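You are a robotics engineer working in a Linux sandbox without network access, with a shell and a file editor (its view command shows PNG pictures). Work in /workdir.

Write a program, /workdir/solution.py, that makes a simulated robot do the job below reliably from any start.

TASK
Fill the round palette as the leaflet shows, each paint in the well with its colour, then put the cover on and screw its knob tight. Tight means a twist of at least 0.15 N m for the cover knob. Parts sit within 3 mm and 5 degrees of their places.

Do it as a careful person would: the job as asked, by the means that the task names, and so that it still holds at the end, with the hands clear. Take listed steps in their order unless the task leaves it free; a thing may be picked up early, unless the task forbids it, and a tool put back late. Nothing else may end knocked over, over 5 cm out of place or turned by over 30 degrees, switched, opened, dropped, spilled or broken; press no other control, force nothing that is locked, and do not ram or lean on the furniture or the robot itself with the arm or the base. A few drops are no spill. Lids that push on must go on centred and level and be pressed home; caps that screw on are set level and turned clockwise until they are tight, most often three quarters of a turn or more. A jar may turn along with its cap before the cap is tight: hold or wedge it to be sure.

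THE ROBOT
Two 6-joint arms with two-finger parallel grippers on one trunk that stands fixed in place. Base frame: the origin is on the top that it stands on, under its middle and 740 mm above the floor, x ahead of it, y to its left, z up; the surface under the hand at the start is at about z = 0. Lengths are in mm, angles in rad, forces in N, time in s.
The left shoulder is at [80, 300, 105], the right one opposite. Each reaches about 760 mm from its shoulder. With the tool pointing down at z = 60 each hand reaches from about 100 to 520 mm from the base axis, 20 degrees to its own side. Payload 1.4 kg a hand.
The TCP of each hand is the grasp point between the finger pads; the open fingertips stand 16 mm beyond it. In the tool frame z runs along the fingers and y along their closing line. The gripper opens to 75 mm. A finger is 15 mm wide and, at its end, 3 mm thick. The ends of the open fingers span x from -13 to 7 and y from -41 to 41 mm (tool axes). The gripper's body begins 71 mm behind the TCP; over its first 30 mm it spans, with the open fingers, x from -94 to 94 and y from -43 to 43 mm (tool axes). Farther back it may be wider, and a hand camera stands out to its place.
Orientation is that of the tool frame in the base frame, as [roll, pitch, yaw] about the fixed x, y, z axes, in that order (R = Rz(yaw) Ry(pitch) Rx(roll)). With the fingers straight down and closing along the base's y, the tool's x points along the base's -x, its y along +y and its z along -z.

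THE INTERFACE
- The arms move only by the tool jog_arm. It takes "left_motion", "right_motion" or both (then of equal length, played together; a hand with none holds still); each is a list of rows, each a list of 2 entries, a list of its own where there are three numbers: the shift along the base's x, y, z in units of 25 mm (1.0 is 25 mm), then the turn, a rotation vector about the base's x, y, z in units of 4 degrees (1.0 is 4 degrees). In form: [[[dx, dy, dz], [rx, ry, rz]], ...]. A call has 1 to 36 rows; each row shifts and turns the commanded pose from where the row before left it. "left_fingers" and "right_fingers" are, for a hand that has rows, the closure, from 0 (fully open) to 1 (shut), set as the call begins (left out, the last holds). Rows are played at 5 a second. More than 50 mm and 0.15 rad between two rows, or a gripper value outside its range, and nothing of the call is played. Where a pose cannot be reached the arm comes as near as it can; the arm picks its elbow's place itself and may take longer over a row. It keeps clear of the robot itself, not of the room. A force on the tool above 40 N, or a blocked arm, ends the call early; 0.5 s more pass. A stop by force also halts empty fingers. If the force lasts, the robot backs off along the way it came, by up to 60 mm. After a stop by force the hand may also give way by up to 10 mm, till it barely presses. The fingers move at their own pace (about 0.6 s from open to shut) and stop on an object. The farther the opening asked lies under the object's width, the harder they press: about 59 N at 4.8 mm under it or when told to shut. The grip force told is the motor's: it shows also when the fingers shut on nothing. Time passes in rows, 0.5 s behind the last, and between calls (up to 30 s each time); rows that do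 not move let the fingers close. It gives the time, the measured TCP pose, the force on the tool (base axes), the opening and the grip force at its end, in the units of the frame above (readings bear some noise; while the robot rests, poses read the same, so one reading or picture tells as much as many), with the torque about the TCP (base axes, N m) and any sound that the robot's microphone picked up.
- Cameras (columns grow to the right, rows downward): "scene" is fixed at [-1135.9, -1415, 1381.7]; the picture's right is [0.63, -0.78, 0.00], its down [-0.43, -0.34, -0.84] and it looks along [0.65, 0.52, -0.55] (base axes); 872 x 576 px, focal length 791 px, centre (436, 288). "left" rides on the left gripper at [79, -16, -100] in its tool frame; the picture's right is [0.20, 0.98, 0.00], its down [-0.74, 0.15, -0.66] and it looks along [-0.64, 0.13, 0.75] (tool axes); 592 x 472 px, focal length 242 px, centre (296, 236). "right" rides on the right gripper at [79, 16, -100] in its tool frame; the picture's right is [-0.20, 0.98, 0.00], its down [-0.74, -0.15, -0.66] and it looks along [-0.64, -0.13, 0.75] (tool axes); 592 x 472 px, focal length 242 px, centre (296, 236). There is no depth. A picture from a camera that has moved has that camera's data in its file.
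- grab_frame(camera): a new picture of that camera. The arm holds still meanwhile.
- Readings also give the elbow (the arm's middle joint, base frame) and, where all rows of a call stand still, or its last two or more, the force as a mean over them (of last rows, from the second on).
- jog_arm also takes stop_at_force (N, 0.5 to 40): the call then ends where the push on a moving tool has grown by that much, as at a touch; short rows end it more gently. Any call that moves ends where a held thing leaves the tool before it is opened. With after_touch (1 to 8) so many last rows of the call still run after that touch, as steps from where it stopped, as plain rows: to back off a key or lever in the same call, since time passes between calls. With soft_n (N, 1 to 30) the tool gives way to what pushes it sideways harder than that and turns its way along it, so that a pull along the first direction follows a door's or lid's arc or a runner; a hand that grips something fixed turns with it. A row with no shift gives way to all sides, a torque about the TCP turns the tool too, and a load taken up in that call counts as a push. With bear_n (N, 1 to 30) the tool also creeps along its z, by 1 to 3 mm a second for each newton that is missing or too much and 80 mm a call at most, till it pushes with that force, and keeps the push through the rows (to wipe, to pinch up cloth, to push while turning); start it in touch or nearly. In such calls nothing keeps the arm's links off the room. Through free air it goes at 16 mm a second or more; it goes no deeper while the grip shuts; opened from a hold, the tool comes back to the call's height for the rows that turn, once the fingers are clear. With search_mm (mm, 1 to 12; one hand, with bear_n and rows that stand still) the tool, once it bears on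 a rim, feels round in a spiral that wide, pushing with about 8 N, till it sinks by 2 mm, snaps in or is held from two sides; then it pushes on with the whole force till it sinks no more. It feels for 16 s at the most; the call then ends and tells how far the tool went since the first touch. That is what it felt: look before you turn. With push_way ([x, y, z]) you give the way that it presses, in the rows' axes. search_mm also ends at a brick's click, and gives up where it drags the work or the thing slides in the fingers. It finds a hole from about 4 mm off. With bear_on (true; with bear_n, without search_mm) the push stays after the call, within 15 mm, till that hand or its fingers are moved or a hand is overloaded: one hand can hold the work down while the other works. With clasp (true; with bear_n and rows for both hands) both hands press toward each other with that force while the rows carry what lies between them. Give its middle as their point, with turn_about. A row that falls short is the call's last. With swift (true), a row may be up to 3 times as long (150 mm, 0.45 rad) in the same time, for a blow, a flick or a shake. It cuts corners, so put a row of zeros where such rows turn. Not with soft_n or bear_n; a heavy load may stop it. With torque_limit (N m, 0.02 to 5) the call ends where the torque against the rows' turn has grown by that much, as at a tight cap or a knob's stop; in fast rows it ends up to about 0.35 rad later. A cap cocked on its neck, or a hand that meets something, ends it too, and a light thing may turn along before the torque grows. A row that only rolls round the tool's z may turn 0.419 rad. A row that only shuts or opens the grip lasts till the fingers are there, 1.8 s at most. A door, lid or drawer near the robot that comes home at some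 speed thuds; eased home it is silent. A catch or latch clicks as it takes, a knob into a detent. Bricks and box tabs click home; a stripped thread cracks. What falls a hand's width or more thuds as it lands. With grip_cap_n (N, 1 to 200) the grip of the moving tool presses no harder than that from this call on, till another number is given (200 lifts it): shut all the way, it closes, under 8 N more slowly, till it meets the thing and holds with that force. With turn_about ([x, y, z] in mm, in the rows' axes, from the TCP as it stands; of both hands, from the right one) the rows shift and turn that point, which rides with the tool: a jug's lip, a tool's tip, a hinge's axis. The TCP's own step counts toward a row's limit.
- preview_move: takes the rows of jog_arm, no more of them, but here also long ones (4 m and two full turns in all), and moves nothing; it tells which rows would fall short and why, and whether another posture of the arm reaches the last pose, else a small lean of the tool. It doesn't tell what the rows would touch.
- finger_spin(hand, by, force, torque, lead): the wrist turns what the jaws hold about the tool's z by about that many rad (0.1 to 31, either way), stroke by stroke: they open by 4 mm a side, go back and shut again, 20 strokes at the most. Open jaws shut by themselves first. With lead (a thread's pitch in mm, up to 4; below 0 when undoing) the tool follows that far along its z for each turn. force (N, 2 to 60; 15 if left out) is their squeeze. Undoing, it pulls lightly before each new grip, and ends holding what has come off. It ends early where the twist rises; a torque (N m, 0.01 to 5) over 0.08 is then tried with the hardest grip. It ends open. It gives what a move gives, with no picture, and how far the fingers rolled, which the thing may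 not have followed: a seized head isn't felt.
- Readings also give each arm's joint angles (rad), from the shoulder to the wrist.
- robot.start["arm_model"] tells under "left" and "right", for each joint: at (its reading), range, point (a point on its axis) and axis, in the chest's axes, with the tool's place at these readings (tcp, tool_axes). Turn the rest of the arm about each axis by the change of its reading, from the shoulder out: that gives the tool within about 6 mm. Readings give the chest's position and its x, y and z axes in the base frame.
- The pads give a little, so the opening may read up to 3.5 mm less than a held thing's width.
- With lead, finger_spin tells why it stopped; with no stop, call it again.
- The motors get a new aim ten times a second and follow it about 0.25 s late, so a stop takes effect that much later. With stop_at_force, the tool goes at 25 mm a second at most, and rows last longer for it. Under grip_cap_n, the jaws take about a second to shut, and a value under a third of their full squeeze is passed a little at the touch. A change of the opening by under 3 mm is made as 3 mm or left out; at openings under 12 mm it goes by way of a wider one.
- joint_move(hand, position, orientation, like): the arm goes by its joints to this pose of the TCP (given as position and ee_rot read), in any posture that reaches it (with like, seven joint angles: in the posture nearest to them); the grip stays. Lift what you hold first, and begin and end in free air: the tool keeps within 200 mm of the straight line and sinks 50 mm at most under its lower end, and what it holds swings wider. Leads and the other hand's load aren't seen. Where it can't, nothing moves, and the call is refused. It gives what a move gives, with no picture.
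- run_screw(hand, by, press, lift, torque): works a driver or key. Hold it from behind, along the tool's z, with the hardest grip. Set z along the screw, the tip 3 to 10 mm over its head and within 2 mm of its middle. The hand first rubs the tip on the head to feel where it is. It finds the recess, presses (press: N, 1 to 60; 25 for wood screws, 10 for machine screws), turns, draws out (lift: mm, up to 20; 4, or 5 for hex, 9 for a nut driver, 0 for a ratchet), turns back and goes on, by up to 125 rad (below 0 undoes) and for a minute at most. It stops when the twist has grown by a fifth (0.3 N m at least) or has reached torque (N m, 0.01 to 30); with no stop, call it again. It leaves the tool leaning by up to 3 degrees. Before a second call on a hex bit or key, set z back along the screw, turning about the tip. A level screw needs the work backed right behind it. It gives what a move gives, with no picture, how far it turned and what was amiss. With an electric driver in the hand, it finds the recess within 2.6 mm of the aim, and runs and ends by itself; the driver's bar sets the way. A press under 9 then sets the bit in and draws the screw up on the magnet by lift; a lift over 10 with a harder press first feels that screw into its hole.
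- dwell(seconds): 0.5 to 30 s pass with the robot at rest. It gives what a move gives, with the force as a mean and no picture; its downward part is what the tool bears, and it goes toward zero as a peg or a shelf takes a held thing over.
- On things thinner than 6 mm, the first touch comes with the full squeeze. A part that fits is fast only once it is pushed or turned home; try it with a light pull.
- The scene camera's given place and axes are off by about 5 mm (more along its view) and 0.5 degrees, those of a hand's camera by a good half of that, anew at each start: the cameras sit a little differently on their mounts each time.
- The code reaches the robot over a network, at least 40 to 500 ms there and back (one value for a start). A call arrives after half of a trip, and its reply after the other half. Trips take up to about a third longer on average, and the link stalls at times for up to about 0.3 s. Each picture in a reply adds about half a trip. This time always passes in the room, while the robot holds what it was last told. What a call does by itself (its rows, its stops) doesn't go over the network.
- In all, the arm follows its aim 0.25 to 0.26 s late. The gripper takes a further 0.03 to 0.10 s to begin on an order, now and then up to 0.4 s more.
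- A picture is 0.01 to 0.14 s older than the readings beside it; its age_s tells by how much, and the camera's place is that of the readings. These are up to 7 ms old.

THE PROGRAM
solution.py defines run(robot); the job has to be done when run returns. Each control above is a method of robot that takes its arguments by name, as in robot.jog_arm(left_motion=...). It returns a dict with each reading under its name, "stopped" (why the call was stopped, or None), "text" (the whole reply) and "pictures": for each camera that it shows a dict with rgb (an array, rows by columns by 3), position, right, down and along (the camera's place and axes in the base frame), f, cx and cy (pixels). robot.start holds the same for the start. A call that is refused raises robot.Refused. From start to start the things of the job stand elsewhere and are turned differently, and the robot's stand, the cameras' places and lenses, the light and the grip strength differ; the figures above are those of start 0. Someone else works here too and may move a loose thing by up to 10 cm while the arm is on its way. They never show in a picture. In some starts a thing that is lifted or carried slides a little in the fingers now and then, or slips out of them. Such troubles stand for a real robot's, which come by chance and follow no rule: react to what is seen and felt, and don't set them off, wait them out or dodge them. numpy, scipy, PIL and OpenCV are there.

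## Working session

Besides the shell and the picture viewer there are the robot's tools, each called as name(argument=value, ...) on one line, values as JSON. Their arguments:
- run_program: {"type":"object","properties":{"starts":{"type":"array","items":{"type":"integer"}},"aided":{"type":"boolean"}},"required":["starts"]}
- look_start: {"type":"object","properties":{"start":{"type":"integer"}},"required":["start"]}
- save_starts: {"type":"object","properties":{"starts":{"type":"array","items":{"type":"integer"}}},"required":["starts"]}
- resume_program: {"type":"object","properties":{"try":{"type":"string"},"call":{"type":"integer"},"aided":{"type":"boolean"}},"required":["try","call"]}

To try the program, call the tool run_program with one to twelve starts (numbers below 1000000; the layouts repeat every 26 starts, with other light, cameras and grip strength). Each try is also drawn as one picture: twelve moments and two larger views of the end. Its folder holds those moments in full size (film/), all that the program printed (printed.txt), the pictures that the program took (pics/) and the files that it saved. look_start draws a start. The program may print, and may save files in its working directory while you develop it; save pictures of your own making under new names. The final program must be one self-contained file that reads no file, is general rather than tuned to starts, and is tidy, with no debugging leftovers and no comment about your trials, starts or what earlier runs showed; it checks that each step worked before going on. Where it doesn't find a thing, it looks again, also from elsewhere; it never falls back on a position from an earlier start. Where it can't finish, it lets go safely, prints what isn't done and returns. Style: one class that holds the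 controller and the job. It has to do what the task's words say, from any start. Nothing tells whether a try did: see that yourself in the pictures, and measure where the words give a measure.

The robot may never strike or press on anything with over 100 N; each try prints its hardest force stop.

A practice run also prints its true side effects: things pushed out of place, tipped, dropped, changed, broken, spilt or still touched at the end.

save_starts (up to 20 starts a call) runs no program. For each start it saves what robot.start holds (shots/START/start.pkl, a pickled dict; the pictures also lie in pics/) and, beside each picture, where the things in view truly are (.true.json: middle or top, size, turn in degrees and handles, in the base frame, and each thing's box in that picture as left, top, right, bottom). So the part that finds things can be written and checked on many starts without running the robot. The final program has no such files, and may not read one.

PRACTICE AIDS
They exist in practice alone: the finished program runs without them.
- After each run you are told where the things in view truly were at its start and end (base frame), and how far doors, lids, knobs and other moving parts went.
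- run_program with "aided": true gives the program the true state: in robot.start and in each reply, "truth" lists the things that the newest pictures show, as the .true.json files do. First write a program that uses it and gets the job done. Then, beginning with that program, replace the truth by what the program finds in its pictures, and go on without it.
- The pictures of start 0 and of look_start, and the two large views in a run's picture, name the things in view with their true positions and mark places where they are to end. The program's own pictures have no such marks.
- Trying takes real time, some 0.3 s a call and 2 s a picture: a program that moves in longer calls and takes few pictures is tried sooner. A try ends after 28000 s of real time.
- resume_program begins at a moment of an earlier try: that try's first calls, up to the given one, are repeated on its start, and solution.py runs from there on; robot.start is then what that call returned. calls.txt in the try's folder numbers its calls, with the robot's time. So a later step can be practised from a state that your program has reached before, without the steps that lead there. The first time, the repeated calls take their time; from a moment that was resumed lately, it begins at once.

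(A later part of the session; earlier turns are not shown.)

run_program(starts=[64,65,66,67,68,69,70,71,72,73,74,86], aided=true)

```text
start 64: the program ran to its end; ended at 338 s after 202 calls; force stops 0; side effects: none; picture: runs/040_start64/film.png
truly, at the start (base frame, mm): round palette middle [389.0, -221.0, 35.0], turned -89.0 degrees; blue paint pan middle [192.0, -89.0, 10.0], turned -31.0 degrees; red paint pan middle [360.0, -47.0, 10.0], turned -17.0 degrees; green paint pan middle [468.0, -39.0, 10.0], turned 12.0 degrees; yellow paint pan middle [225.0, 44.0, 10.0], turned 28.0 degrees; purple paint pan middle [384.0, 75.0, 10.0], turned 18.0 degrees; orange paint pan middle [505.0, 69.0, 10.0], turned 19.0 degrees; teal paint pan middle [299.0, 175.0, 10.0], turned -5.0 degrees; pink paint pan middle [396.0, 180.0, 10.0], turned 17.0 degrees; grey paint pot middle [236.0, -378.0, 10.0], turned -124.0 degrees; black paint pot middle [176.0, -363.0, 10.0], turned -71.0 degrees; brown paint pot middle [163.0, -459.0, 10.0], turned -105.0 degrees; palette cover middle [412.0, -465.0, 18.0], turned -90.0 degrees; cover knob middle [570.0, 102.0, 9.0], turned -78.0 degrees; palette leaflet middle [638.0, -200.0, 133.0], turned -90.0 degrees; saucer middle [57.0, -535.0, 14.0], turned -90.0 degrees
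truly, at the end (base frame, mm): round palette middle [389.0, -221.0, 35.0], turned -89.0 degrees; blue paint pan middle [192.0, -89.0, 10.0], turned -31.0 degrees; red paint pan middle [390.0, -295.0, 22.0], turned -89.0 degrees; green paint pan middle [468.0, -39.0, 10.0], turned 12.0 degrees; yellow paint pan middle [463.0, -220.0, 22.0], turned 1.0 degrees; purple paint pan middle [384.0, 75.0, 10.0], turned 18.0 degrees; orange paint pan middle [442.0, -273.0, 22.0], turned -44.0 degrees; teal paint pan middle [299.0, 175.0, 10.0], turned -5.0 degrees; pink paint pan middle [338.0, -274.0, 22.0], turned -134.0 degrees; grey paint pot middle [403.0, -245.0, 22.0], turned -153.0 degrees; black paint pot middle [403.0, -197.0, 22.0], turned 80.0 degrees; brown paint pot middle [360.0, -222.0, 22.0], turned -43.0 degrees; palette cover middle [412.0, -465.0, 18.0], turned -90.0 degrees; palette leaflet middle [638.0, -200.0, 133.0], turned -90.0 degrees
Trouble with the green pan: something is in the hand's way.
Trouble with the green pan: the right hand can't rise.
Trouble with the green pan: the right hand can't rise.
Trouble with the green pan: the right hand can't rise.
Trouble with the green pan: the right hand can't rise.
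Trouble with the green pan: the right hand can't rise.
Trouble with the green pan: the right hand can't rise.
Trouble with the green pan: the right hand can't rise.
Not done: the green pan, the teal pan, the blue pan, the purple pan, the cover, the knob (the right hand can't rise).
the right hand can't draw back: the right hand can't rise

start 65: the program ran to its end; ended at 888 s after 459 calls; force stops 0; side effects: none; picture: runs/040_start65/film.png
truly, at the start (base frame, mm): round palette middle [341.0, -200.0, 35.0], turned -95.0 degrees; blue paint pan middle [284.0, -17.0, 10.0], turned -16.0 degrees; red paint pan middle [408.0, -21.0, 10.0], turned 4.0 degrees; green paint pan middle [474.0, -21.0, 10.0], turned 13.0 degrees; yellow paint pan middle [200.0, 60.0, 10.0], turned 21.0 degrees; purple paint pan middle [363.0, 72.0, 10.0], turned 4.0 degrees; orange paint pan middle [546.0, 79.0, 10.0], turned -27.0 degrees; teal paint pan middle [294.0, 147.0, 10.0], turned 8.0 degrees; pink paint pan middle [387.0, 198.0, 10.0], turned -5.0 degrees; grey paint pot middle [125.0, -238.0, 10.0], turned -71.0 degrees; black paint pot middle [264.0, -405.0, 10.0], turned -101.0 degrees; brown paint pot middle [172.0, -415.0, 10.0], turned -100.0 degrees; palette cover middle [414.0, -454.0, 18.0], turned -90.0 degrees; cover knob middle [426.0, 64.0, 9.0], turned -58.0 degrees; palette leaflet middle [646.0, -233.0, 133.0], turned -91.0 degrees; saucer middle [57.0, -535.0, 14.0], turned -90.0 degrees
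truly, at the end (base frame, mm): round palette middle [341.0, -200.0, 35.0], turned -95.0 degrees; blue paint pan middle [294.0, -143.0, 22.0], turned 130.0 degrees; red paint pan middle [334.0, -273.0, 22.0], turned -95.0 degrees; green paint pan middle [398.0, -152.0, 22.0], turned 40.0 degrees; yellow paint pan middle [415.0, -207.0, 22.0], turned -5.0 degrees; purple paint pan middle [268.0, -193.0, 22.0], turned 175.0 degrees; orange paint pan middle [388.0, -257.0, 22.0], turned -50.0 degrees; teal paint pan middle [348.0, -126.0, 22.0], turned 84.0 degrees; pink paint pan middle [285.0, -247.0, 22.0], turned -140.0 degrees; grey paint pot middle [353.0, -225.0, 22.0], turned -152.0 degrees; black paint pot middle [357.0, -176.0, 22.0], turned -16.0 degrees; brown paint pot middle [313.0, -196.0, 22.0], turned -30.0 degrees; palette cover middle [342.0, -200.0, 39.0], turned -44.0 degrees; cover knob middle [341.0, -200.0, 66.0], turned -154.0 degrees; saucer middle [57.0, -535.0, 14.0], turned -90.0 degrees; palette leaflet middle [646.0, -233.0, 133.0], turned -91.0 degrees
The palette is filled, its cover is on and the knob is tight.

start 66: the program ran to its end; ended at 923 s after 448 calls; force stops 0; side effects: none; picture: runs/040_start66/film.png
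truly, at the start (base frame, mm): round palette middle [359.0, -185.0, 35.0], turned -91.0 degrees; blue paint pan middle [191.0, -109.0, 10.0], turned 12.0 degrees; red paint pan middle [385.0, -15.0, 10.0], turned 1.0 degrees; green paint pan middle [495.0, -18.0, 10.0], turned -5.0 degrees; yellow paint pan middle [320.0, 31.0, 10.0], turned 7.0 degrees; purple paint pan middle [383.0, 77.0, 10.0], turned 2.0 degrees; orange paint pan middle [512.0, 92.0, 10.0], turned -24.0 degrees; teal paint pan middle [264.0, 166.0, 10.0], turned -45.0 degrees; pink paint pan middle [412.0, 196.0, 10.0], turned -3.0 degrees; grey paint pot middle [184.0, -371.0, 10.0], turned -107.0 degrees; black paint pot middle [216.0, -423.0, 10.0], turned -97.0 degrees; brown paint pot middle [227.0, -528.0, 10.0], turned -64.0 degrees; palette cover middle [404.0, -485.0, 18.0], turned -86.0 degrees; cover knob middle [566.0, 181.0, 9.0], turned -60.0 degrees; palette leaflet middle [646.0, -208.0, 133.0], turned -89.0 degrees; saucer middle [57.0, -535.0, 14.0], turned -90.0 degrees
truly, at the end (base frame, mm): round palette middle [359.0, -185.0, 35.0], turned -91.0 degrees; blue paint pan middle [308.0, -132.0, 22.0], turned 134.0 degrees; red paint pan middle [358.0, -258.0, 22.0], turned -91.0 degrees; green paint pan middle [412.0, -133.0, 22.0], turned 44.0 degrees; yellow paint pan middle [434.0, -187.0, 22.0], turned -1.0 degrees; purple paint pan middle [285.0, -184.0, 22.0], turned 179.0 degrees; teal paint pan middle [360.0, -110.0, 22.0], turned 89.0 degrees; pink paint pan middle [306.0, -236.0, 22.0], turned -136.0 degrees; grey paint pot middle [373.0, -209.0, 22.0], turned -109.0 degrees; black paint pot middle [374.0, -161.0, 22.0], turned 6.0 degrees; brown paint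 pot middle [331.0, -184.0, 22.0], turned -3.0 degrees; palette cover middle [359.0, -184.0, 39.0], turned -44.0 degrees; cover knob middle [359.0, -185.0, 66.0], turned 75.0 degrees; saucer middle [57.0, -535.0, 14.0], turned -90.0 degrees; palette leaflet middle [646.0, -208.0, 133.0], turned -89.0 degrees; unfinished study middle [82.0, -680.0, 33.0], turned -90.0 degrees
The palette is filled, its cover is on and the knob is tight.

start 67: the program ran to its end; ended at 969 s after 468 calls; force stops 0; side effects: none; picture: runs/040_start67/film.png
truly, at the start (base frame, mm): round palette middle [364.0, -205.0, 35.0], turned -97.0 degrees; blue paint pan middle [313.0, -23.0, 10.0], turned -10.0 degrees; red paint pan middle [385.0, -15.0, 10.0], turned 1.0 degrees; green paint pan middle [460.0, -25.0, 10.0], turned 8.0 degrees; yellow paint pan middle [243.0, 18.0, 10.0], turned 15.0 degrees; purple paint pan middle [385.0, 77.0, 10.0], turned 6.0 degrees; orange paint pan middle [473.0, 80.0, 10.0], turned -4.0 degrees; teal paint pan middle [279.0, 119.0, 10.0], turned -18.0 degrees; pink paint pan middle [408.0, 182.0, 10.0], turned -1.0 degrees; grey paint pot middle [137.0, -238.0, 10.0], turned -122.0 degrees; black paint pot middle [251.0, -380.0, 10.0], turned -66.0 degrees; palette cover middle [479.0, -460.0, 18.0], turned -92.0 degrees; cover knob middle [509.0, 177.0, 9.0], turned -118.0 degrees; palette leaflet middle [627.0, -110.0, 133.0], turned -89.0 degrees; saucer middle [57.0, -535.0, 14.0], turned -90.0 degrees
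truly, at the end (base frame, mm): round palette middle [364.0, -205.0, 35.0], turned -97.0 degrees; blue paint pan middle [319.0, -147.0, 22.0], turned 128.0 degrees; red paint pan middle [355.0, -278.0, 22.0], turned -97.0 degrees; green paint pan middle [422.0, -159.0, 22.0], turned 38.0 degrees; yellow paint pan middle [438.0, -215.0, 22.0], turned -7.0 degrees; purple paint pan middle [291.0, -196.0, 22.0], turned 173.0 degrees; orange paint pan middle [410.0, -263.0, 22.0], turned -52.0 degrees; teal paint pan middle [373.0, -132.0, 22.0], turned 83.0 degrees; pink paint pan middle [306.0, -250.0, 22.0], turned -142.0 degrees; grey paint pot middle [376.0, -231.0, 22.0], turned -158.0 degrees; black paint pot middle [381.0, -183.0, 22.0], turned 3.0 degrees; brown paint pot middle [336.0, -201.0, 22.0], turned -46.0 degrees; palette cover middle [364.0, -205.0, 39.0], turned -63.0 degrees; cover knob middle [364.0, -205.0, 66.0], turned 69.0 degrees; saucer middle [57.0, -535.0, 14.0], turned -90.0 degrees; unfinished study middle [82.0, -680.0, 33.0], turned -90.0 degrees
The palette is filled, its cover is on and the knob is tight.

start 68: the program ran to its end; ended at 247 s after 122 calls; force stops 0; side effects: none; picture: runs/040_start68/film.png
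truly, at the start (base frame, mm): round palette middle [350.0, -210.0, 35.0], turned -83.0 degrees; blue paint pan middle [258.0, -29.0, 10.0], turned -3.0 degrees; red paint pan middle [318.0, -25.0, 10.0], turned 6.0 degrees; green paint pan middle [430.0, -27.0, 10.0], turned 11.0 degrees; yellow paint pan middle [273.0, 75.0, 10.0], turned 50.0 degrees; purple paint pan middle [355.0, 75.0, 10.0], turned 5.0 degrees; orange paint pan middle [476.0, 91.0, 10.0], turned -3.0 degrees; teal paint pan middle [269.0, 187.0, 10.0], turned 14.0 degrees; pink paint pan middle [382.0, 216.0, 10.0], turned -5.0 degrees; grey paint pot middle [229.0, -376.0, 10.0], turned -126.0 degrees; black paint pot middle [154.0, -331.0, 10.0], turned -60.0 degrees; brown paint pot middle [188.0, -442.0, 10.0], turned -91.0 degrees; palette cover middle [453.0, -500.0, 18.0], turned -94.0 degrees; cover knob middle [539.0, 161.0, 9.0], turned -92.0 degrees; unfinished study middle [82.0, -680.0, 33.0], turned -90.0 degrees; saucer middle [57.0, -535.0, 14.0], turned -90.0 degrees
truly, at the end (base frame, mm): round palette middle [350.0, -210.0, 35.0], turned -83.0 degrees; blue paint pan middle [258.0, -29.0, 10.0], turned -3.0 degrees; red paint pan middle [318.0, -25.0, 10.0], turned 6.0 degrees; green paint pan middle [430.0, -27.0, 10.0], turned 11.0 degrees; yellow paint pan middle [273.0, 75.0, 10.0], turned 50.0 degrees; purple paint pan middle [355.0, 75.0, 10.0], turned 5.0 degrees; orange paint pan middle [476.0, 91.0, 10.0], turned -3.0 degrees; teal paint pan middle [269.0, 187.0, 10.0], turned 14.0 degrees; pink paint pan middle [382.0, 216.0, 10.0], turned -5.0 degrees; grey paint pot middle [229.0, -376.0, 10.0], turned -126.0 degrees; black paint pot middle [158.0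, -333.0, 10.0], turned -59.0 degrees; brown paint pot middle [188.0, -442.0, 10.0], turned -91.0 degrees; palette cover middle [453.0, -500.0, 18.0], turned -94.0 degrees; cover knob middle [539.0, 161.0, 9.0], turned -92.0 degrees; unfinished study middle [82.0, -680.0, 33.0], turned -90.0 degrees; palette leaflet middle [634.0, -115.0, 133.0], turned -90.0 degrees
Trouble with the black pot: something is in the hand's way.
Trouble with the black pot: something is in the hand's way.
Trouble with the black pot: something is in the hand's way.
Trouble with the black pot: something is in the hand's way.
Trouble with the black pot: something is in the hand's way.
Trouble with the black pot: something is in the hand's way.
Trouble with the black pot: something is in the hand's way.
Trouble with the black pot: something is in the hand's way.
Not done: the black pot, the grey pot, the brown pot, the pink pan, the red pan, the orange pan, the yellow pan, the green pan, the teal pan, the blue pan, the purple pan, the cover, the knob (something is in the hand's way).

start 69: the program ran to its end; ended at 948 s after 509 calls; force stops 0; side effects: none; picture: runs/040_start69/film.png
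truly, at the start (base frame, mm): round palette middle [296.0, -154.0, 35.0], turned -100.0 degrees; blue paint pan middle [181.0, 41.0, 10.0], turned 10.0 degrees; red paint pan middle [307.0, 35.0, 10.0], turned 4.0 degrees; green paint pan middle [401.0, 34.0, 10.0], turned 14.0 degrees; yellow paint pan middle [247.0, 127.0, 10.0], turned 11.0 degrees; purple paint pan middle [335.0, 127.0, 10.0], turned 6.0 degrees; orange paint pan middle [398.0, 148.0, 10.0], turned -5.0 degrees; teal paint pan middle [171.0, 242.0, 10.0], turned 15.0 degrees; pink paint pan middle [296.0, 246.0, 10.0], turned -31.0 degrees; grey paint pot middle [135.0, -243.0, 10.0], turned -94.0 degrees; black paint pot middle [162.0, -322.0, 10.0], turned -116.0 degrees; palette cover middle [368.0, -456.0, 18.0], turned -83.0 degrees; cover knob middle [459.0, 206.0, 9.0], turned -89.0 degrees; palette leaflet middle [572.0, -54.0, 133.0], turned -89.0 degrees
truly, at the end (base frame, mm): round palette middle [296.0, -154.0, 35.0], turned -100.0 degrees; blue paint pan middle [253.0, -93.0, 22.0], turned 125.0 degrees; red paint pan middle [283.0, -226.0, 22.0], turned -100.0 degrees; green paint pan middle [357.0, -112.0, 22.0], turned 35.0 degrees; yellow paint pan middle [369.0, -167.0, 22.0], turned -10.0 degrees; purple paint pan middle [223.0, -141.0, 22.0], turned 170.0 degrees; orange paint pan middle [338.0, -215.0, 22.0], turned -56.0 degrees; teal paint pan middle [308.0, -82.0, 22.0], turned 80.0 degrees; pink paint pan middle [235.0, -196.0, 22.0], turned -146.0 degrees; grey paint pot middle [305.0, -180.0, 22.0], turned -136.0 degrees; black paint pot middle [314.0, -133.0, 22.0], turned -19.0 degrees; brown paint pot middle [268.0, -148.0, 22.0], turned -57.0 degrees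; palette cover middle [296.0, -154.0, 39.0], turned -28.0 degrees; cover knob middle [296.0, -154.0, 66.0], turned 66.0 degrees; saucer middle [7.0, -485.0, 14.0], turned -90.0 degrees; unfinished study middle [32.0, -630.0, 33.0], turned -90.0 degrees
The palette is filled, its cover is on and the knob is tight.

start 70: the program ran to its end; ended at 968 s after 494 calls; force stops 0; side effects: none; picture: runs/040_start70/film.png
truly, at the start (base frame, mm): round palette middle [333.0, -149.0, 35.0], turned -89.0 degrees; blue paint pan middle [258.0, 23.0, 10.0], turned -3.0 degrees; red paint pan middle [343.0, 33.0, 10.0], turned -19.0 degrees; green paint pan middle [476.0, 32.0, 10.0], turned 28.0 degrees; yellow paint pan middle [183.0, 103.0, 10.0], turned 10.0 degrees; purple paint pan middle [264.0, 125.0, 10.0], turned -1.0 degrees; orange paint pan middle [442.0, 148.0, 10.0], turned -5.0 degrees; teal paint pan middle [253.0, 263.0, 10.0], turned -22.0 degrees; pink paint pan middle [332.0, 237.0, 10.0], turned 10.0 degrees; grey paint pot middle [150.0, -214.0, 10.0], turned -107.0 degrees; black paint pot middle [146.0, -375.0, 10.0], turned -70.0 degrees; palette cover middle [348.0, -405.0, 18.0], turned -88.0 degrees; cover knob middle [519.0, 137.0, 9.0], turned -92.0 degrees; palette leaflet middle [593.0, -242.0, 133.0], turned -91.0 degrees
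truly, at the end (base frame, mm): round palette middle [333.0, -149.0, 35.0], turned -89.0 degrees; blue paint pan middle [280.0, -98.0, 22.0], turned 136.0 degrees; red paint pan middle [333.0, -223.0, 22.0], turned -89.0 degrees; green paint pan middle [385.0, -96.0, 22.0], turned 46.0 degrees; yellow paint pan middle [407.0, -149.0, 22.0], turned 1.0 degrees; purple paint pan middle [259.0, -151.0, 22.0], turned -180.0 degrees; orange paint pan middle [385.0, -201.0, 22.0], turned -44.0 degrees; teal paint pan middle [331.0, -76.0, 22.0], turned 91.0 degrees; pink paint pan middle [281.0, -202.0, 22.0], turned -134.0 degrees; grey paint pot middle [347.0, -174.0, 22.0], turned -152.0 degrees; black paint pot middle [346.0, -125.0, 22.0], turned -22.0 degrees; brown paint pot middle [304.0, -150.0, 22.0], turned -34.0 degrees; palette cover middle [332.0, -149.0, 39.0], turned -41.0 degrees; cover knob middle [333.0, -149.0, 66.0], turned -130.0 degrees; saucer middle [7.0, -485.0, 14.0], turned -90.0 degrees; palette leaflet middle [593.0, -242.0, 133.0], turned -91.0 degrees
Trouble with the knob: something is in the hand's way.
The palette is filled, its cover is on and the knob is tight.

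start 71: the program ran to its end; ended at 1016 s after 457 calls; force stops 0; side effects: none; picture: runs/040_start71/film.png
truly, at the start (base frame, mm): round palette middle [361.0, -212.0, 35.0], turned -92.0 degrees; blue paint pan middle [279.0, -28.0, 10.0], turned -16.0 degrees; red paint pan middle [382.0, -20.0, 10.0], turned 13.0 degrees; green paint pan middle [500.0, -42.0, 10.0], turned 9.0 degrees; yellow paint pan middle [178.0, 26.0, 10.0], turned 16.0 degrees; purple paint pan middle [383.0, 75.0, 10.0], turned 8.0 degrees; orange paint pan middle [450.0, 94.0, 10.0], turned 1.0 degrees; teal paint pan middle [189.0, 156.0, 10.0], turned 9.0 degrees; pink paint pan middle [264.0, 139.0, 10.0], turned 4.0 degrees; grey paint pot middle [222.0, -381.0, 10.0], turned -88.0 degrees; black paint pot middle [210.0, -307.0, 10.0], turned -60.0 degrees; brown paint pot middle [156.0, -478.0, 10.0], turned -89.0 degrees; palette cover middle [410.0, -462.0, 18.0], turned -90.0 degrees; cover knob middle [563.0, 107.0, 9.0], turned -98.0 degrees; palette leaflet middle [639.0, -200.0, 133.0], turned -91.0 degrees; saucer middle [57.0, -535.0, 14.0], turned -90.0 degrees
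truly, at the end (base frame, mm): round palette middle [361.0, -212.0, 35.0], turned -92.0 degrees; blue paint pan middle [311.0, -159.0, 22.0], turned 133.0 degrees; red paint pan middle [360.0, -286.0, 22.0], turned -92.0 degrees; green paint pan middle [415.0, -162.0, 22.0], turned 44.0 degrees; yellow paint pan middle [435.0, -215.0, 22.0], turned -1.0 degrees; purple paint pan middle [288.0, -210.0, 22.0], turned 178.0 degrees; orange paint pan middle [412.0, -266.0, 22.0], turned -47.0 degrees; teal paint pan middle [363.0, -139.0, 22.0], turned 88.0 degrees; pink paint pan middle [308.0, -263.0, 22.0], turned -137.0 degrees; grey paint pot middle [375.0, -237.0, 22.0], turned -120.0 degrees; black paint pot middle [377.0, -188.0, 22.0], turned 28.0 degrees; brown paint pot middle [332.0, -211.0, 22.0], turned -29.0 degrees; palette cover middle [361.0, -213.0, 39.0], turned -53.0 degrees; cover knob middle [361.0, -212.0, 66.0], turned -173.0 degrees; saucer middle [57.0, -535.0, 14.0], turned -90.0 degrees; palette leaflet middle [639.0, -200.0, 133.0], turned -91.0 degrees
The palette is filled, its cover is on and the knob is tight.

start 72: the program ran to its end; ended at 970 s after 477 calls; force stops 0; side effects: none; picture: runs/040_start72/film.png
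truly, at the start (base frame, mm): round palette middle [324.0, -202.0, 35.0], turned -83.0 degrees; blue paint pan middle [278.0, -18.0, 10.0], turned -13.0 degrees; red paint pan middle [370.0, -16.0, 10.0], turned 2.0 degrees; green paint pan middle [480.0, -18.0, 10.0], turned -4.0 degrees; yellow paint pan middle [214.0, 81.0, 10.0], turned 33.0 degrees; purple paint pan middle [390.0, 75.0, 10.0], turned -1.0 degrees; orange paint pan middle [491.0, 87.0, 10.0], turned 14.0 degrees; teal paint pan middle [277.0, 177.0, 10.0], turned 9.0 degrees; pink paint pan middle [375.0, 214.0, 10.0], turned -30.0 degrees; grey paint pot middle [218.0, -373.0, 10.0], turned -76.0 degrees; black paint pot middle [210.0, -421.0, 10.0], turned -99.0 degrees; brown paint pot middle [237.0, -503.0, 10.0], turned -106.0 degrees; palette cover middle [404.0, -482.0, 18.0], turned -96.0 degrees; cover knob middle [558.0, 168.0, 9.0], turned -101.0 degrees; palette leaflet middle [644.0, -168.0, 133.0], turned -88.0 degrees; saucer middle [57.0, -535.0, 14.0], turned -90.0 degrees
truly, at the end (base frame, mm): round palette middle [324.0, -202.0, 35.0], turned -83.0 degrees; blue paint pan middle [266.0, -156.0, 22.0], turned 142.0 degrees; red paint pan middle [334.0, -275.0, 22.0], turned -83.0 degrees; green paint pan middle [369.0, -143.0, 22.0], turned 52.0 degrees; yellow paint pan middle [398.0, -193.0, 22.0], turned 7.0 degrees; purple paint pan middle [251.0, -210.0, 22.0], turned -173.0 degrees; orange paint pan middle [383.0, -248.0, 22.0], turned -38.0 degrees; teal paint pan middle [315.0, -128.0, 22.0], turned 97.0 degrees; pink paint pan middle [279.0, -259.0, 22.0], turned -128.0 degrees; grey paint pot middle [342.0, -224.0, 22.0], turned -100.0 degrees; black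 paint pot middle [336.0, -176.0, 22.0], turned 43.0 degrees; brown paint pot middle [296.0, -206.0, 22.0], turned -49.0 degrees; palette cover middle [324.0, -202.0, 39.0], turned -51.0 degrees; cover knob middle [324.0, -202.0, 66.0], turned -101.0 degrees; saucer middle [57.0, -535.0, 14.0], turned -90.0 degrees; unfinished study middle [82.0, -680.0, 33.0], turned -90.0 degrees
The palette is filled, its cover is on and the knob is tight.

start 73: the program ran to its end; ended at 1113 s after 504 calls; force stops 0; side effects: none; picture: runs/040_start73/film.png
truly, at the start (base frame, mm): round palette middle [364.0, -207.0, 35.0], turned -97.0 degrees; red paint pan middle [400.0, -18.0, 10.0], turned -9.0 degrees; green paint pan middle [481.0, -30.0, 10.0], turned -3.0 degrees; yellow paint pan middle [207.0, 46.0, 10.0], turned 42.0 degrees; purple paint pan middle [401.0, 73.0, 10.0], turned 2.0 degrees; orange paint pan middle [467.0, 82.0, 10.0], turned -13.0 degrees; teal paint pan middle [307.0, 214.0, 10.0], turned -35.0 degrees; pink paint pan middle [314.0, 96.0, 10.0], turned 1.0 degrees; grey paint pot middle [234.0, -377.0, 10.0], turned -78.0 degrees; black paint pot middle [204.0, -328.0, 10.0], turned -96.0 degrees; brown paint pot middle [218.0, -440.0, 10.0], turned -103.0 degrees; palette cover middle [412.0, -515.0, 18.0], turned -79.0 degrees; cover knob middle [470.0, 193.0, 9.0], turned -99.0 degrees; palette leaflet middle [633.0, -116.0, 133.0], turned -93.0 degrees; saucer middle [57.0, -535.0, 14.0], turned -90.0 degrees
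truly, at the end (base frame, mm): round palette middle [364.0, -207.0, 35.0], turned -97.0 degrees; blue paint pan middle [319.0, -150.0, 22.0], turned 127.0 degrees; red paint pan middle [356.0, -281.0, 22.0], turned -97.0 degrees; green paint pan middle [423.0, -162.0, 22.0], turned 38.0 degrees; yellow paint pan middle [437.0, -217.0, 22.0], turned -7.0 degrees; purple paint pan middle [291.0, -198.0, 22.0], turned 173.0 degrees; orange paint pan middle [410.0, -266.0, 22.0], turned -52.0 degrees; teal paint pan middle [373.0, -134.0, 22.0], turned 83.0 degrees; pink paint pan middle [307.0, -253.0, 22.0], turned -142.0 degrees; grey paint pot middle [375.0, -233.0, 22.0], turned -114.0 degrees; black paint pot middle [382.0, -185.0, 22.0], turned -15.0 degrees; brown paint pot middle [336.0, -204.0, 22.0], turned -63.0 degrees; palette cover middle [364.0, -208.0, 39.0], turned -34.0 degrees; cover knob middle [364.0, -207.0, 66.0], turned 150.0 degrees; saucer middle [57.0, -535.0, 14.0], turned -90.0 degrees; palette leaflet middle [633.0, -116.0, 133.0], turned -93.0 degrees
Trouble with the green pan: something is in the hand's way.
The palette is filled, its cover is on and the knob is tight.

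start 74: the program ran to its end; ended at 988 s after 469 calls; force stops 0; side effects: none; picture: runs/040_start74/film.png
truly, at the start (base frame, mm): round palette middle [329.0, -189.0, 35.0], turned -90.0 degrees; blue paint pan middle [243.0, -20.0, 10.0], turned -13.0 degrees; red paint pan middle [402.0, -25.0, 10.0], turned -1.0 degrees; green paint pan middle [486.0, -47.0, 10.0], turned -8.0 degrees; yellow paint pan middle [312.0, 40.0, 10.0], turned 2.0 degrees; purple paint pan middle [385.0, 77.0, 10.0], turned 6.0 degrees; orange paint pan middle [508.0, 95.0, 10.0], turned -20.0 degrees; teal paint pan middle [177.0, 139.0, 10.0], turned 4.0 degrees; pink paint pan middle [367.0, 174.0, 10.0], turned 11.0 degrees; grey paint pot middle [257.0, -374.0, 10.0], turned -102.0 degrees; black paint pot middle [194.0, -411.0, 10.0], turned -117.0 degrees; brown paint pot middle [258.0, -507.0, 10.0], turned -82.0 degrees; palette cover middle [402.0, -466.0, 18.0], turned -89.0 degrees; cover knob middle [587.0, 101.0, 9.0], turned -110.0 degrees; palette leaflet middle [638.0, -200.0, 133.0], turned -90.0 degrees; saucer middle [57.0, -535.0, 14.0], turned -90.0 degrees
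truly, at the end (base frame, mm): round palette middle [329.0, -189.0, 35.0], turned -90.0 degrees; blue paint pan middle [277.0, -137.0, 22.0], turned 135.0 degrees; red paint pan middle [329.0, -263.0, 22.0], turned -90.0 degrees; green paint pan middle [382.0, -137.0, 22.0], turned 45.0 degrees; yellow paint pan middle [403.0, -190.0, 22.0], turned 0.0 degrees; purple paint pan middle [256.0, -189.0, 22.0], turned 180.0 degrees; orange paint pan middle [381.0, -242.0, 22.0], turned -45.0 degrees; teal paint pan middle [329.0, -116.0, 22.0], turned 90.0 degrees; pink paint pan middle [277.0, -241.0, 22.0], turned -135.0 degrees; grey paint pot middle [343.0, -213.0, 22.0], turned -147.0 degrees; black paint pot middle [343.0, -166.0, 22.0], turned -11.0 degrees; brown paint pot middle [300.0, -190.0, 22.0], turned -33.0 degrees; palette cover middle [329.0, -190.0, 39.0], turned -43.0 degrees; cover knob middle [329.0, -189.0, 66.0], turned 165.0 degrees; saucer middle [57.0, -535.0, 14.0], turned -90.0 degrees; palette leaflet middle [638.0, -200.0, 133.0], turned -90.0 degrees
Trouble with the orange pan: the fingers did not close on it.
The palette is filled, its cover is on and the knob is tight.

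start 86: the program ran to its end; ended at 1066 s after 553 calls; force stops 0; side effects: none; picture: runs/040_start86/film.png
truly, at the start (base frame, mm): round palette middle [246.0, -48.0, 35.0], turned -95.0 degrees; blue paint pan middle [68.0, 110.0, 10.0], turned -23.0 degrees; red paint pan middle [260.0, 127.0, 10.0], turned -3.0 degrees; green paint pan middle [323.0, 135.0, 10.0], turned 12.0 degrees; yellow paint pan middle [129.0, 218.0, 10.0], turned 15.0 degrees; purple paint pan middle [252.0, 217.0, 10.0], turned 6.0 degrees; orange paint pan middle [398.0, 219.0, 10.0], turned 11.0 degrees; teal paint pan middle [171.0, 339.0, 10.0], turned 7.0 degrees; pink paint pan middle [242.0, 312.0, 10.0], turned -11.0 degrees; grey paint pot middle [76.0, -100.0, 10.0], turned -112.0 degrees; black paint pot middle [55.0, -153.0, 10.0], turned -61.0 degrees; brown paint pot middle [-33.0, -248.0, 10.0], turned -84.0 degrees; palette cover middle [256.0, -314.0, 18.0], turned -89.0 degrees; cover knob middle [332.0, 304.0, 9.0], turned -92.0 degrees; palette leaflet middle [488.0, -50.0, 133.0], turned -90.0 degrees
truly, at the end (base frame, mm): round palette middle [246.0, -48.0, 35.0], turned -95.0 degrees; blue paint pan middle [198.0, 8.0, 22.0], turned 130.0 degrees; red paint pan middle [240.0, -121.0, 22.0], turned -95.0 degrees; green paint pan middle [303.0, 0.0, 22.0], turned 40.0 degrees; yellow paint pan middle [319.0, -54.0, 22.0], turned -5.0 degrees; purple paint pan middle [172.0, -42.0, 22.0], turned 175.0 degrees; orange paint pan middle [294.0, -104.0, 22.0], turned -50.0 degrees; teal paint pan middle [251.0, 26.0, 22.0], turned 85.0 degrees; pink paint pan middle [190.0, -95.0, 22.0], turned -140.0 degrees; grey paint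 pot middle [258.0, -73.0, 22.0], turned 136.0 degrees; black paint pot middle [262.0, -25.0, 22.0], turned -66.0 degrees; brown paint pot middle [218.0, -45.0, 22.0], turned 1.0 degrees; palette cover middle [246.0, -48.0, 39.0], turned -29.0 degrees; cover knob middle [246.0, -48.0, 66.0], turned 161.0 degrees; palette leaflet middle [488.0, -50.0, 133.0], turned -90.0 degrees; saucer middle [-93.0, -385.0, 14.0], turned -90.0 degrees
Trouble with the green pan: stopped in row 5 (left hand): the held thing left the tool; the commanded pose is now the measured one.
The palette is filled, its cover is on and the knob is tight.
```

```bash
cd /workdir && ls && ls runs 2>/dev/null | tail -5; wc -l src/*.py
```

```text
__pycache__
build.sh
core.py
dev0.py
dev1.py
dev10.py
dev11.py
dev12.py
dev13.py
dev14.py
dev15.py
dev16.py
dev17.py
dev18.py
dev19.py
dev2.py
dev20.py
dev21.py
dev22.py
dev23.py
dev24.py
dev25.py
dev26.py
dev27.py
dev28.py
dev29.py
dev3.py
dev30.py
dev31.py
dev32.py
dev33.py
dev34.py
dev35.py
dev36.py
dev37.py
dev38.py
dev39.py
dev4.py
dev40.py
dev41.py
dev42.py
dev43.py
dev44.py
dev45.py
dev46.py
dev47.py
dev48.py
dev49.py
dev5.py
dev50.py
dev51.py
dev52.py
dev53.py
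dev54.py
dev55.py
dev56.py
dev57.py
dev58.py
dev59.py
dev6.py
dev60.py
dev61.py
dev7.py
dev8.py
dev9.py
devlib.py
e1.py
e2.py
e3.py
e4.py
e5.py
e6.py
e7.py
ed.py
kin.py
mk.sh
mont.py
pics
runs
shots
solution.py
src
start0
tmp
040_start71
040_start72
040_start73
040_start74
040_start86
   386 src/a_head.py
   208 src/b_model.py
   463 src/c_see.py
   187 src/d_move.py
   183 src/e_plan.py
   264 src/f_job.py
    79 src/g_knob.py
    75 src/h_main.py
    84 src/z_dev.py
    21 src/z_drop.py
    28 src/z_drop2.py
    23 src/z_exp1.py
    22 src/z_exp10.py
     9 src/z_exp11.py
    29 src/z_exp2.py
    13 src/z_exp3.py
    11 src/z_exp4.py
    11 src/z_exp5.py
    44 src/z_exp6.py
    19 src/z_exp7.py
    33 src/z_exp8.py
    38 src/z_exp9.py
     6 src/z_full.py
    18 src/z_reent.py
    15 src/z_tilt.py
  2269 total
```

```bash
cd /workdir && cat src/d_move.py
```

```text
    # ------------------------------------------------------------ moving

    def play(self, hand, path, opening=None, **options):
        """Run an arm through these joint readings, one a row."""
        arm = self.arms[hand]
        if opening is not None:
            options[hand + "_fingers"] = float(1 - opening / OPEN_WIDTH)
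        for first in range(0, len(path), 36):
            knots = path[first:first + 36]
            self.readings = self.robot.jog_arm(**{hand + "_motion": self.rows(hand, knots)}, **options)
            arm.aim = knots[-1]
            if self.readings["stopped"] or "out of reach" in self.readings["text"]:
                arm.aim = self.read_joints(hand)
                if self.readings["stopped"]:
                    raise Failure(self.readings["stopped"])
                raise OutOfReach(f"the {hand} arm fell short")

    def steps(self, hand, knots):
        """The tool's turns and shifts from the present aim through these joint readings."""
        poses = [self.chain(hand, joints)[0] for joints in (self.arms[hand].aim, *knots)]
        return np.array([difference(end, start) for start, end in zip(poses, poses[1:])])

    def rows(self, hand, knots):
        return [[(step[3:] / 25).tolist(), (step[:3] / (4 * DEG)).tolist()] for step in self.steps(hand, knots)]

    def paced(self, hand, knots, pace):
        """Rows from the present aim through these joint readings, at most pace apart."""
        steps, knots = self.steps(hand, knots), np.array([self.arms[hand].aim, *knots])
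        rows = np.r_[0, np.cumsum(np.maximum(length(steps[:, 3:]) / pace, length(steps[:, :3]) / 0.13))]
        ticks = np.linspace(0, rows[-1], int(rows[-1]) + 2)[1:]
        return list(np.stack([np.interp(ticks, rows, column) for column in knots.T], 1))

    def refused(self, hand, knots):
        """At which of these joint readings the controller would keep the arm short."""
        reply = self.robot.preview_move(**{hand + "_motion": self.rows(hand, knots)})
        rows = reply.get(f"{hand} hand would fall short", "").split("(")[0]
        return [int(number) - 1 for number in re.findall(r"\d+", rows)]

    def body_gap(self, hand, joints, width):
        """Roughly, how far an arm with its fingers width apart stays from the robot's body."""
        side = 1 if hand == "right" else -1
        tool, points, _ = self.chain(hand, joints)
        finger = FINGER_BALLS + [0, width / 2, 0, 0]
        balls = np.vstack([finger, finger * [1, -1, 1, 1], HAND_BALLS * [1, side, 1, 1]])
        centres = np.vstack([carry(tool, balls[:, :3]), np.linspace(points[2], points[3], 5)[2:], points[4]])
        body = np.vstack([BODY * [1, side, 1, 1, side, 1, 1], [*points[1], *points[2], 41],
                          [*points[1], *points[1] + [0, 0, 1], 46]])
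        offsets, axes = centres[:, None] - body[:, :3], body[:, 3:6] - body[:, :3]
        along = ((offsets * axes).sum(-1) / length(axes) ** 2).clip(0, 1)
        gaps = (length(offsets - along[..., None] * axes) - body[:, 6]).min(1)
        return (gaps - np.r_[balls[:, 3], 25, 36, 36, 36]).min()

    def leaflet_gap(self, points):
        """How far points stay from the leaflet and from the wall behind it."""
        if self.leaflet is None:
            return np.full(points.shape[:-1], np.inf)
        x, y, z = np.moveaxis(points - self.leaflet, -1, 0)
        face = np.maximum(z * np.sin(LEAFLET_LEAN) - x * np.cos(LEAFLET_LEAN), np.abs(y) - LEAFLET_WIDTH / 2)
        return np.minimum(face, LEAFLET_DEPTH - x)

    def clearance(self, hand, tool, width):
        """How far the hand stays from the robot's body and the leaflet, if it can reach this pose."""
        joints = self.joints_for(hand, tool)
        if joints is None:
            return -np.inf
        return min(self.body_gap(hand, joints, width), self.leaflet_gap(carry(tool, OPEN_GRIPPER)).min())

    def within_reach(self, hand, tool, gap=-np.inf, width=OPEN_WIDTH):
        """The joint readings for a pose in free air, drawn in or leant out as far as it takes.

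        The hand is also moved aside until it has this clearance."""
        posture = self.posture_of(hand, tool)
        steps = np.vstack([np.zeros(6), np.pad(spokes(4) * [0.008, 2, 0], ((0, 0), (0, 3)))])
        for _ in range(150):
            if self.joints_for(hand, self.tool_of(hand, posture)) is not None:
                break
            posture[0] = np.clip(posture[0], JOINT_LIMITS[0, 0] + 0.08, JOINT_LIMITS[1, 0] - 0.08)
            posture[5] *= 0.998
            posture -= [0, 2, 0, 0, 0, 0] if posture[1] > 300 else [0, 1, 0, 0.008, 0, 0]
        for _ in range(40):
            if self.clearance(hand, self.tool_of(hand, posture), width) >= gap:
                break
            posture = max(posture + steps, key=lambda near: self.clearance(hand, self.tool_of(hand, near), width))
        return self.aim_at(hand, self.tool_of(hand, posture))

    def aim_at(self, hand, tool):
        joints = self.joints_for(hand, tool)
        if joints is None:
            raise OutOfReach(f"the {hand} arm can't reach where it has to")
        return joints

    @staticmethod
    def shaken(path, widths):
        """The path with a quick to and fro of so many friction bands, which frees the joints."""
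        signs = (-1) ** np.arange(len(widths))
        return list(path + np.outer(signs * widths, FRICTION_BAND * [1, 1, -1, 1, 1, 1]))

    def shake_to(self, hand, joints, rows):
        """Go straight to these joint readings and shake the joints free, less so if there is no room."""
        for width in (2.6, 1.2, 0.4):
            shake = self.shaken(joints, np.linspace(width, 0.4, rows))
            with contextlib.suppress(OutOfReach):
                return self.play(hand, self.paced(hand, [joints], 15) + shake + [joints])
        return None

    def distance(self, hand, joints):
        """How far the TCP is from where these joint readings would put it."""
        return length((self.true_pose(hand, joints) - self.tool_pose(hand))[:3, 3])

    def settle(self, hand, tool, rows=14):
        """Come to rest at a pose nearby.  What the arm lacks then is put down to its aim, if that helps."""
        arm, joints = self.arms[hand], self.aim_at(hand, tool)
        self.shake_to(hand, joints, rows)
        if 6 < self.distance(hand, joints) < 45:
            lag = self.read_joints(hand) - arm.aim
            arm.aim = arm.aim + lag
            self.shake_to(hand, joints, rows)
            if self.distance(hand, joints) > 8:
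                arm.aim = arm.aim - lag
        if self.distance(hand, joints) > 8:
            raise Failure("something is in the hand's way")
        arm.aim = arm.aim + 0.6 * (self.read_joints(hand) - arm.aim)

    def lift(self, hand, height):
        """Raise the tool straight up, but for drawing away from the robot's body and the leaflet."""
        tool, width = self.tool_pose(hand), self.readings[hand + "_grip_width"]
        gap = max(self.clearance(hand, tool, width), -5)
        knots = [self.within_reach(hand, raised(tool, z), min(gap + z / 4, 15), width)
                 for z in np.linspace(0, height, 8)[1:]]
        with contextlib.suppress(OutOfReach):
            self.play(hand, self.paced(hand, knots, 12))
        if (self.tool_pose(hand) - tool)[2, 3] < min(0.5 * height, height - 22):
            raise OutOfReach(f"the {hand} hand can't rise")

    def set_fingers(self, hand, opening):
        self.play(hand, [self.arms[hand].aim] * 3, opening)

    def route(self, hand, goal, width):
        """Joint readings that lead to a pose in free air, over and round all that stands about."""
        arm = self.arms[hand]
        start, end = self.posture_of(hand, self.tool_pose(hand)), self.posture_of(hand, goal)
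        postures = np.linspace(start, end, 41)
        swung = np.abs(postures[:, :1] - [start[0], end[0]])
        inward = postures[:, 0] * (1 if hand == "right" else -1)
        widest = np.interp(inward, np.array([60, 82]) * DEG, [330, 175])
        postures[:, 1] = np.minimum(postures[:, 1], ([start[1], end[1]] - 600 * swung).max(1).clip(widest))
        tools = np.array([self.tool_of(hand, posture) for posture in postures])
        underside = OPEN_GRIPPER
        if arm.held:
            underside = np.vstack([underside, carry(arm.grip, grid(RADIUS[kind_of(arm.held)] * 0.8, 8))])
        points = np.array([carry(tool, underside) for tool in tools])
        floor = np.full(points.shape[:2], POST_Z + (32 if arm.held == "cover" else 20))
        if arm.held and "palette" in self.known:
            floor[length(points[..., :2] - self.known["palette"][:2, 3]) > 45] = 54
        way = np.r_[0, np.cumsum(length(np.diff(tools[:, :2, 3], axis=0)) + abs(end[5] - start[5]))]
        heights = tools[:, 2, 3] + (floor - points[..., 2]).max(1)
        heights = (heights - np.abs(way - way[:, None])).max(1)
        heights = np.minimum(heights, np.minimum(tools[0, 2, 3] + 3 * way, tools[-1, 2, 3] + 3 * (way[-1] - way)))
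        gaps = np.minimum(max(self.clearance(hand, tools[0], width), -5) + way / 3, 10 + (way[-1] - way) / 3)
        return [self.within_reach(hand, raised(tool, max(height - tool[2, 3], 0)), min(gap, 20), width)
                for tool, height, gap in zip(tools, heights, gaps)]

    def travel(self, hand, goal, opening=None):
        """Go to a pose in free air, or nearly; from where the arm got to if it fell short."""
        pace = 25 if self.arms[hand].held else 35
        for _ in range(2):
            route = self.route(hand, goal, opening or self.readings[hand + "_grip_width"])
            with contextlib.suppress(OutOfReach):
                self.play(hand, self.paced(hand, route, pace), opening)
            if length(self.steps(hand, route[-1:])[0] * [150, 150, 150, 1, 1, 1]) < 30:
                if self.distance(hand, route[-1]) > 30:
                    self.settle(hand, self.true_pose(hand, route[-1]), 6)
                return
        raise OutOfReach(f"the {hand} arm fell short")

    def lookout(self, hand, swing, radius, height, lean, roll):
        """A pose high above the table.  Angles are in degrees, towards the other arm or outwards."""
        side = DEG if hand == "right" else -DEG
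        return self.tool_of(hand, [side * swing, radius, height, -lean * DEG, 0, side * roll])

    def take_turn(self, hand):
        """Get the other arm out of this one's way."""
        if self.working != hand:
            other = HANDS[1 - HANDS.index(hand)]
            self.travel(other, self.lookout(other, *REST))
            self.working = hand
```

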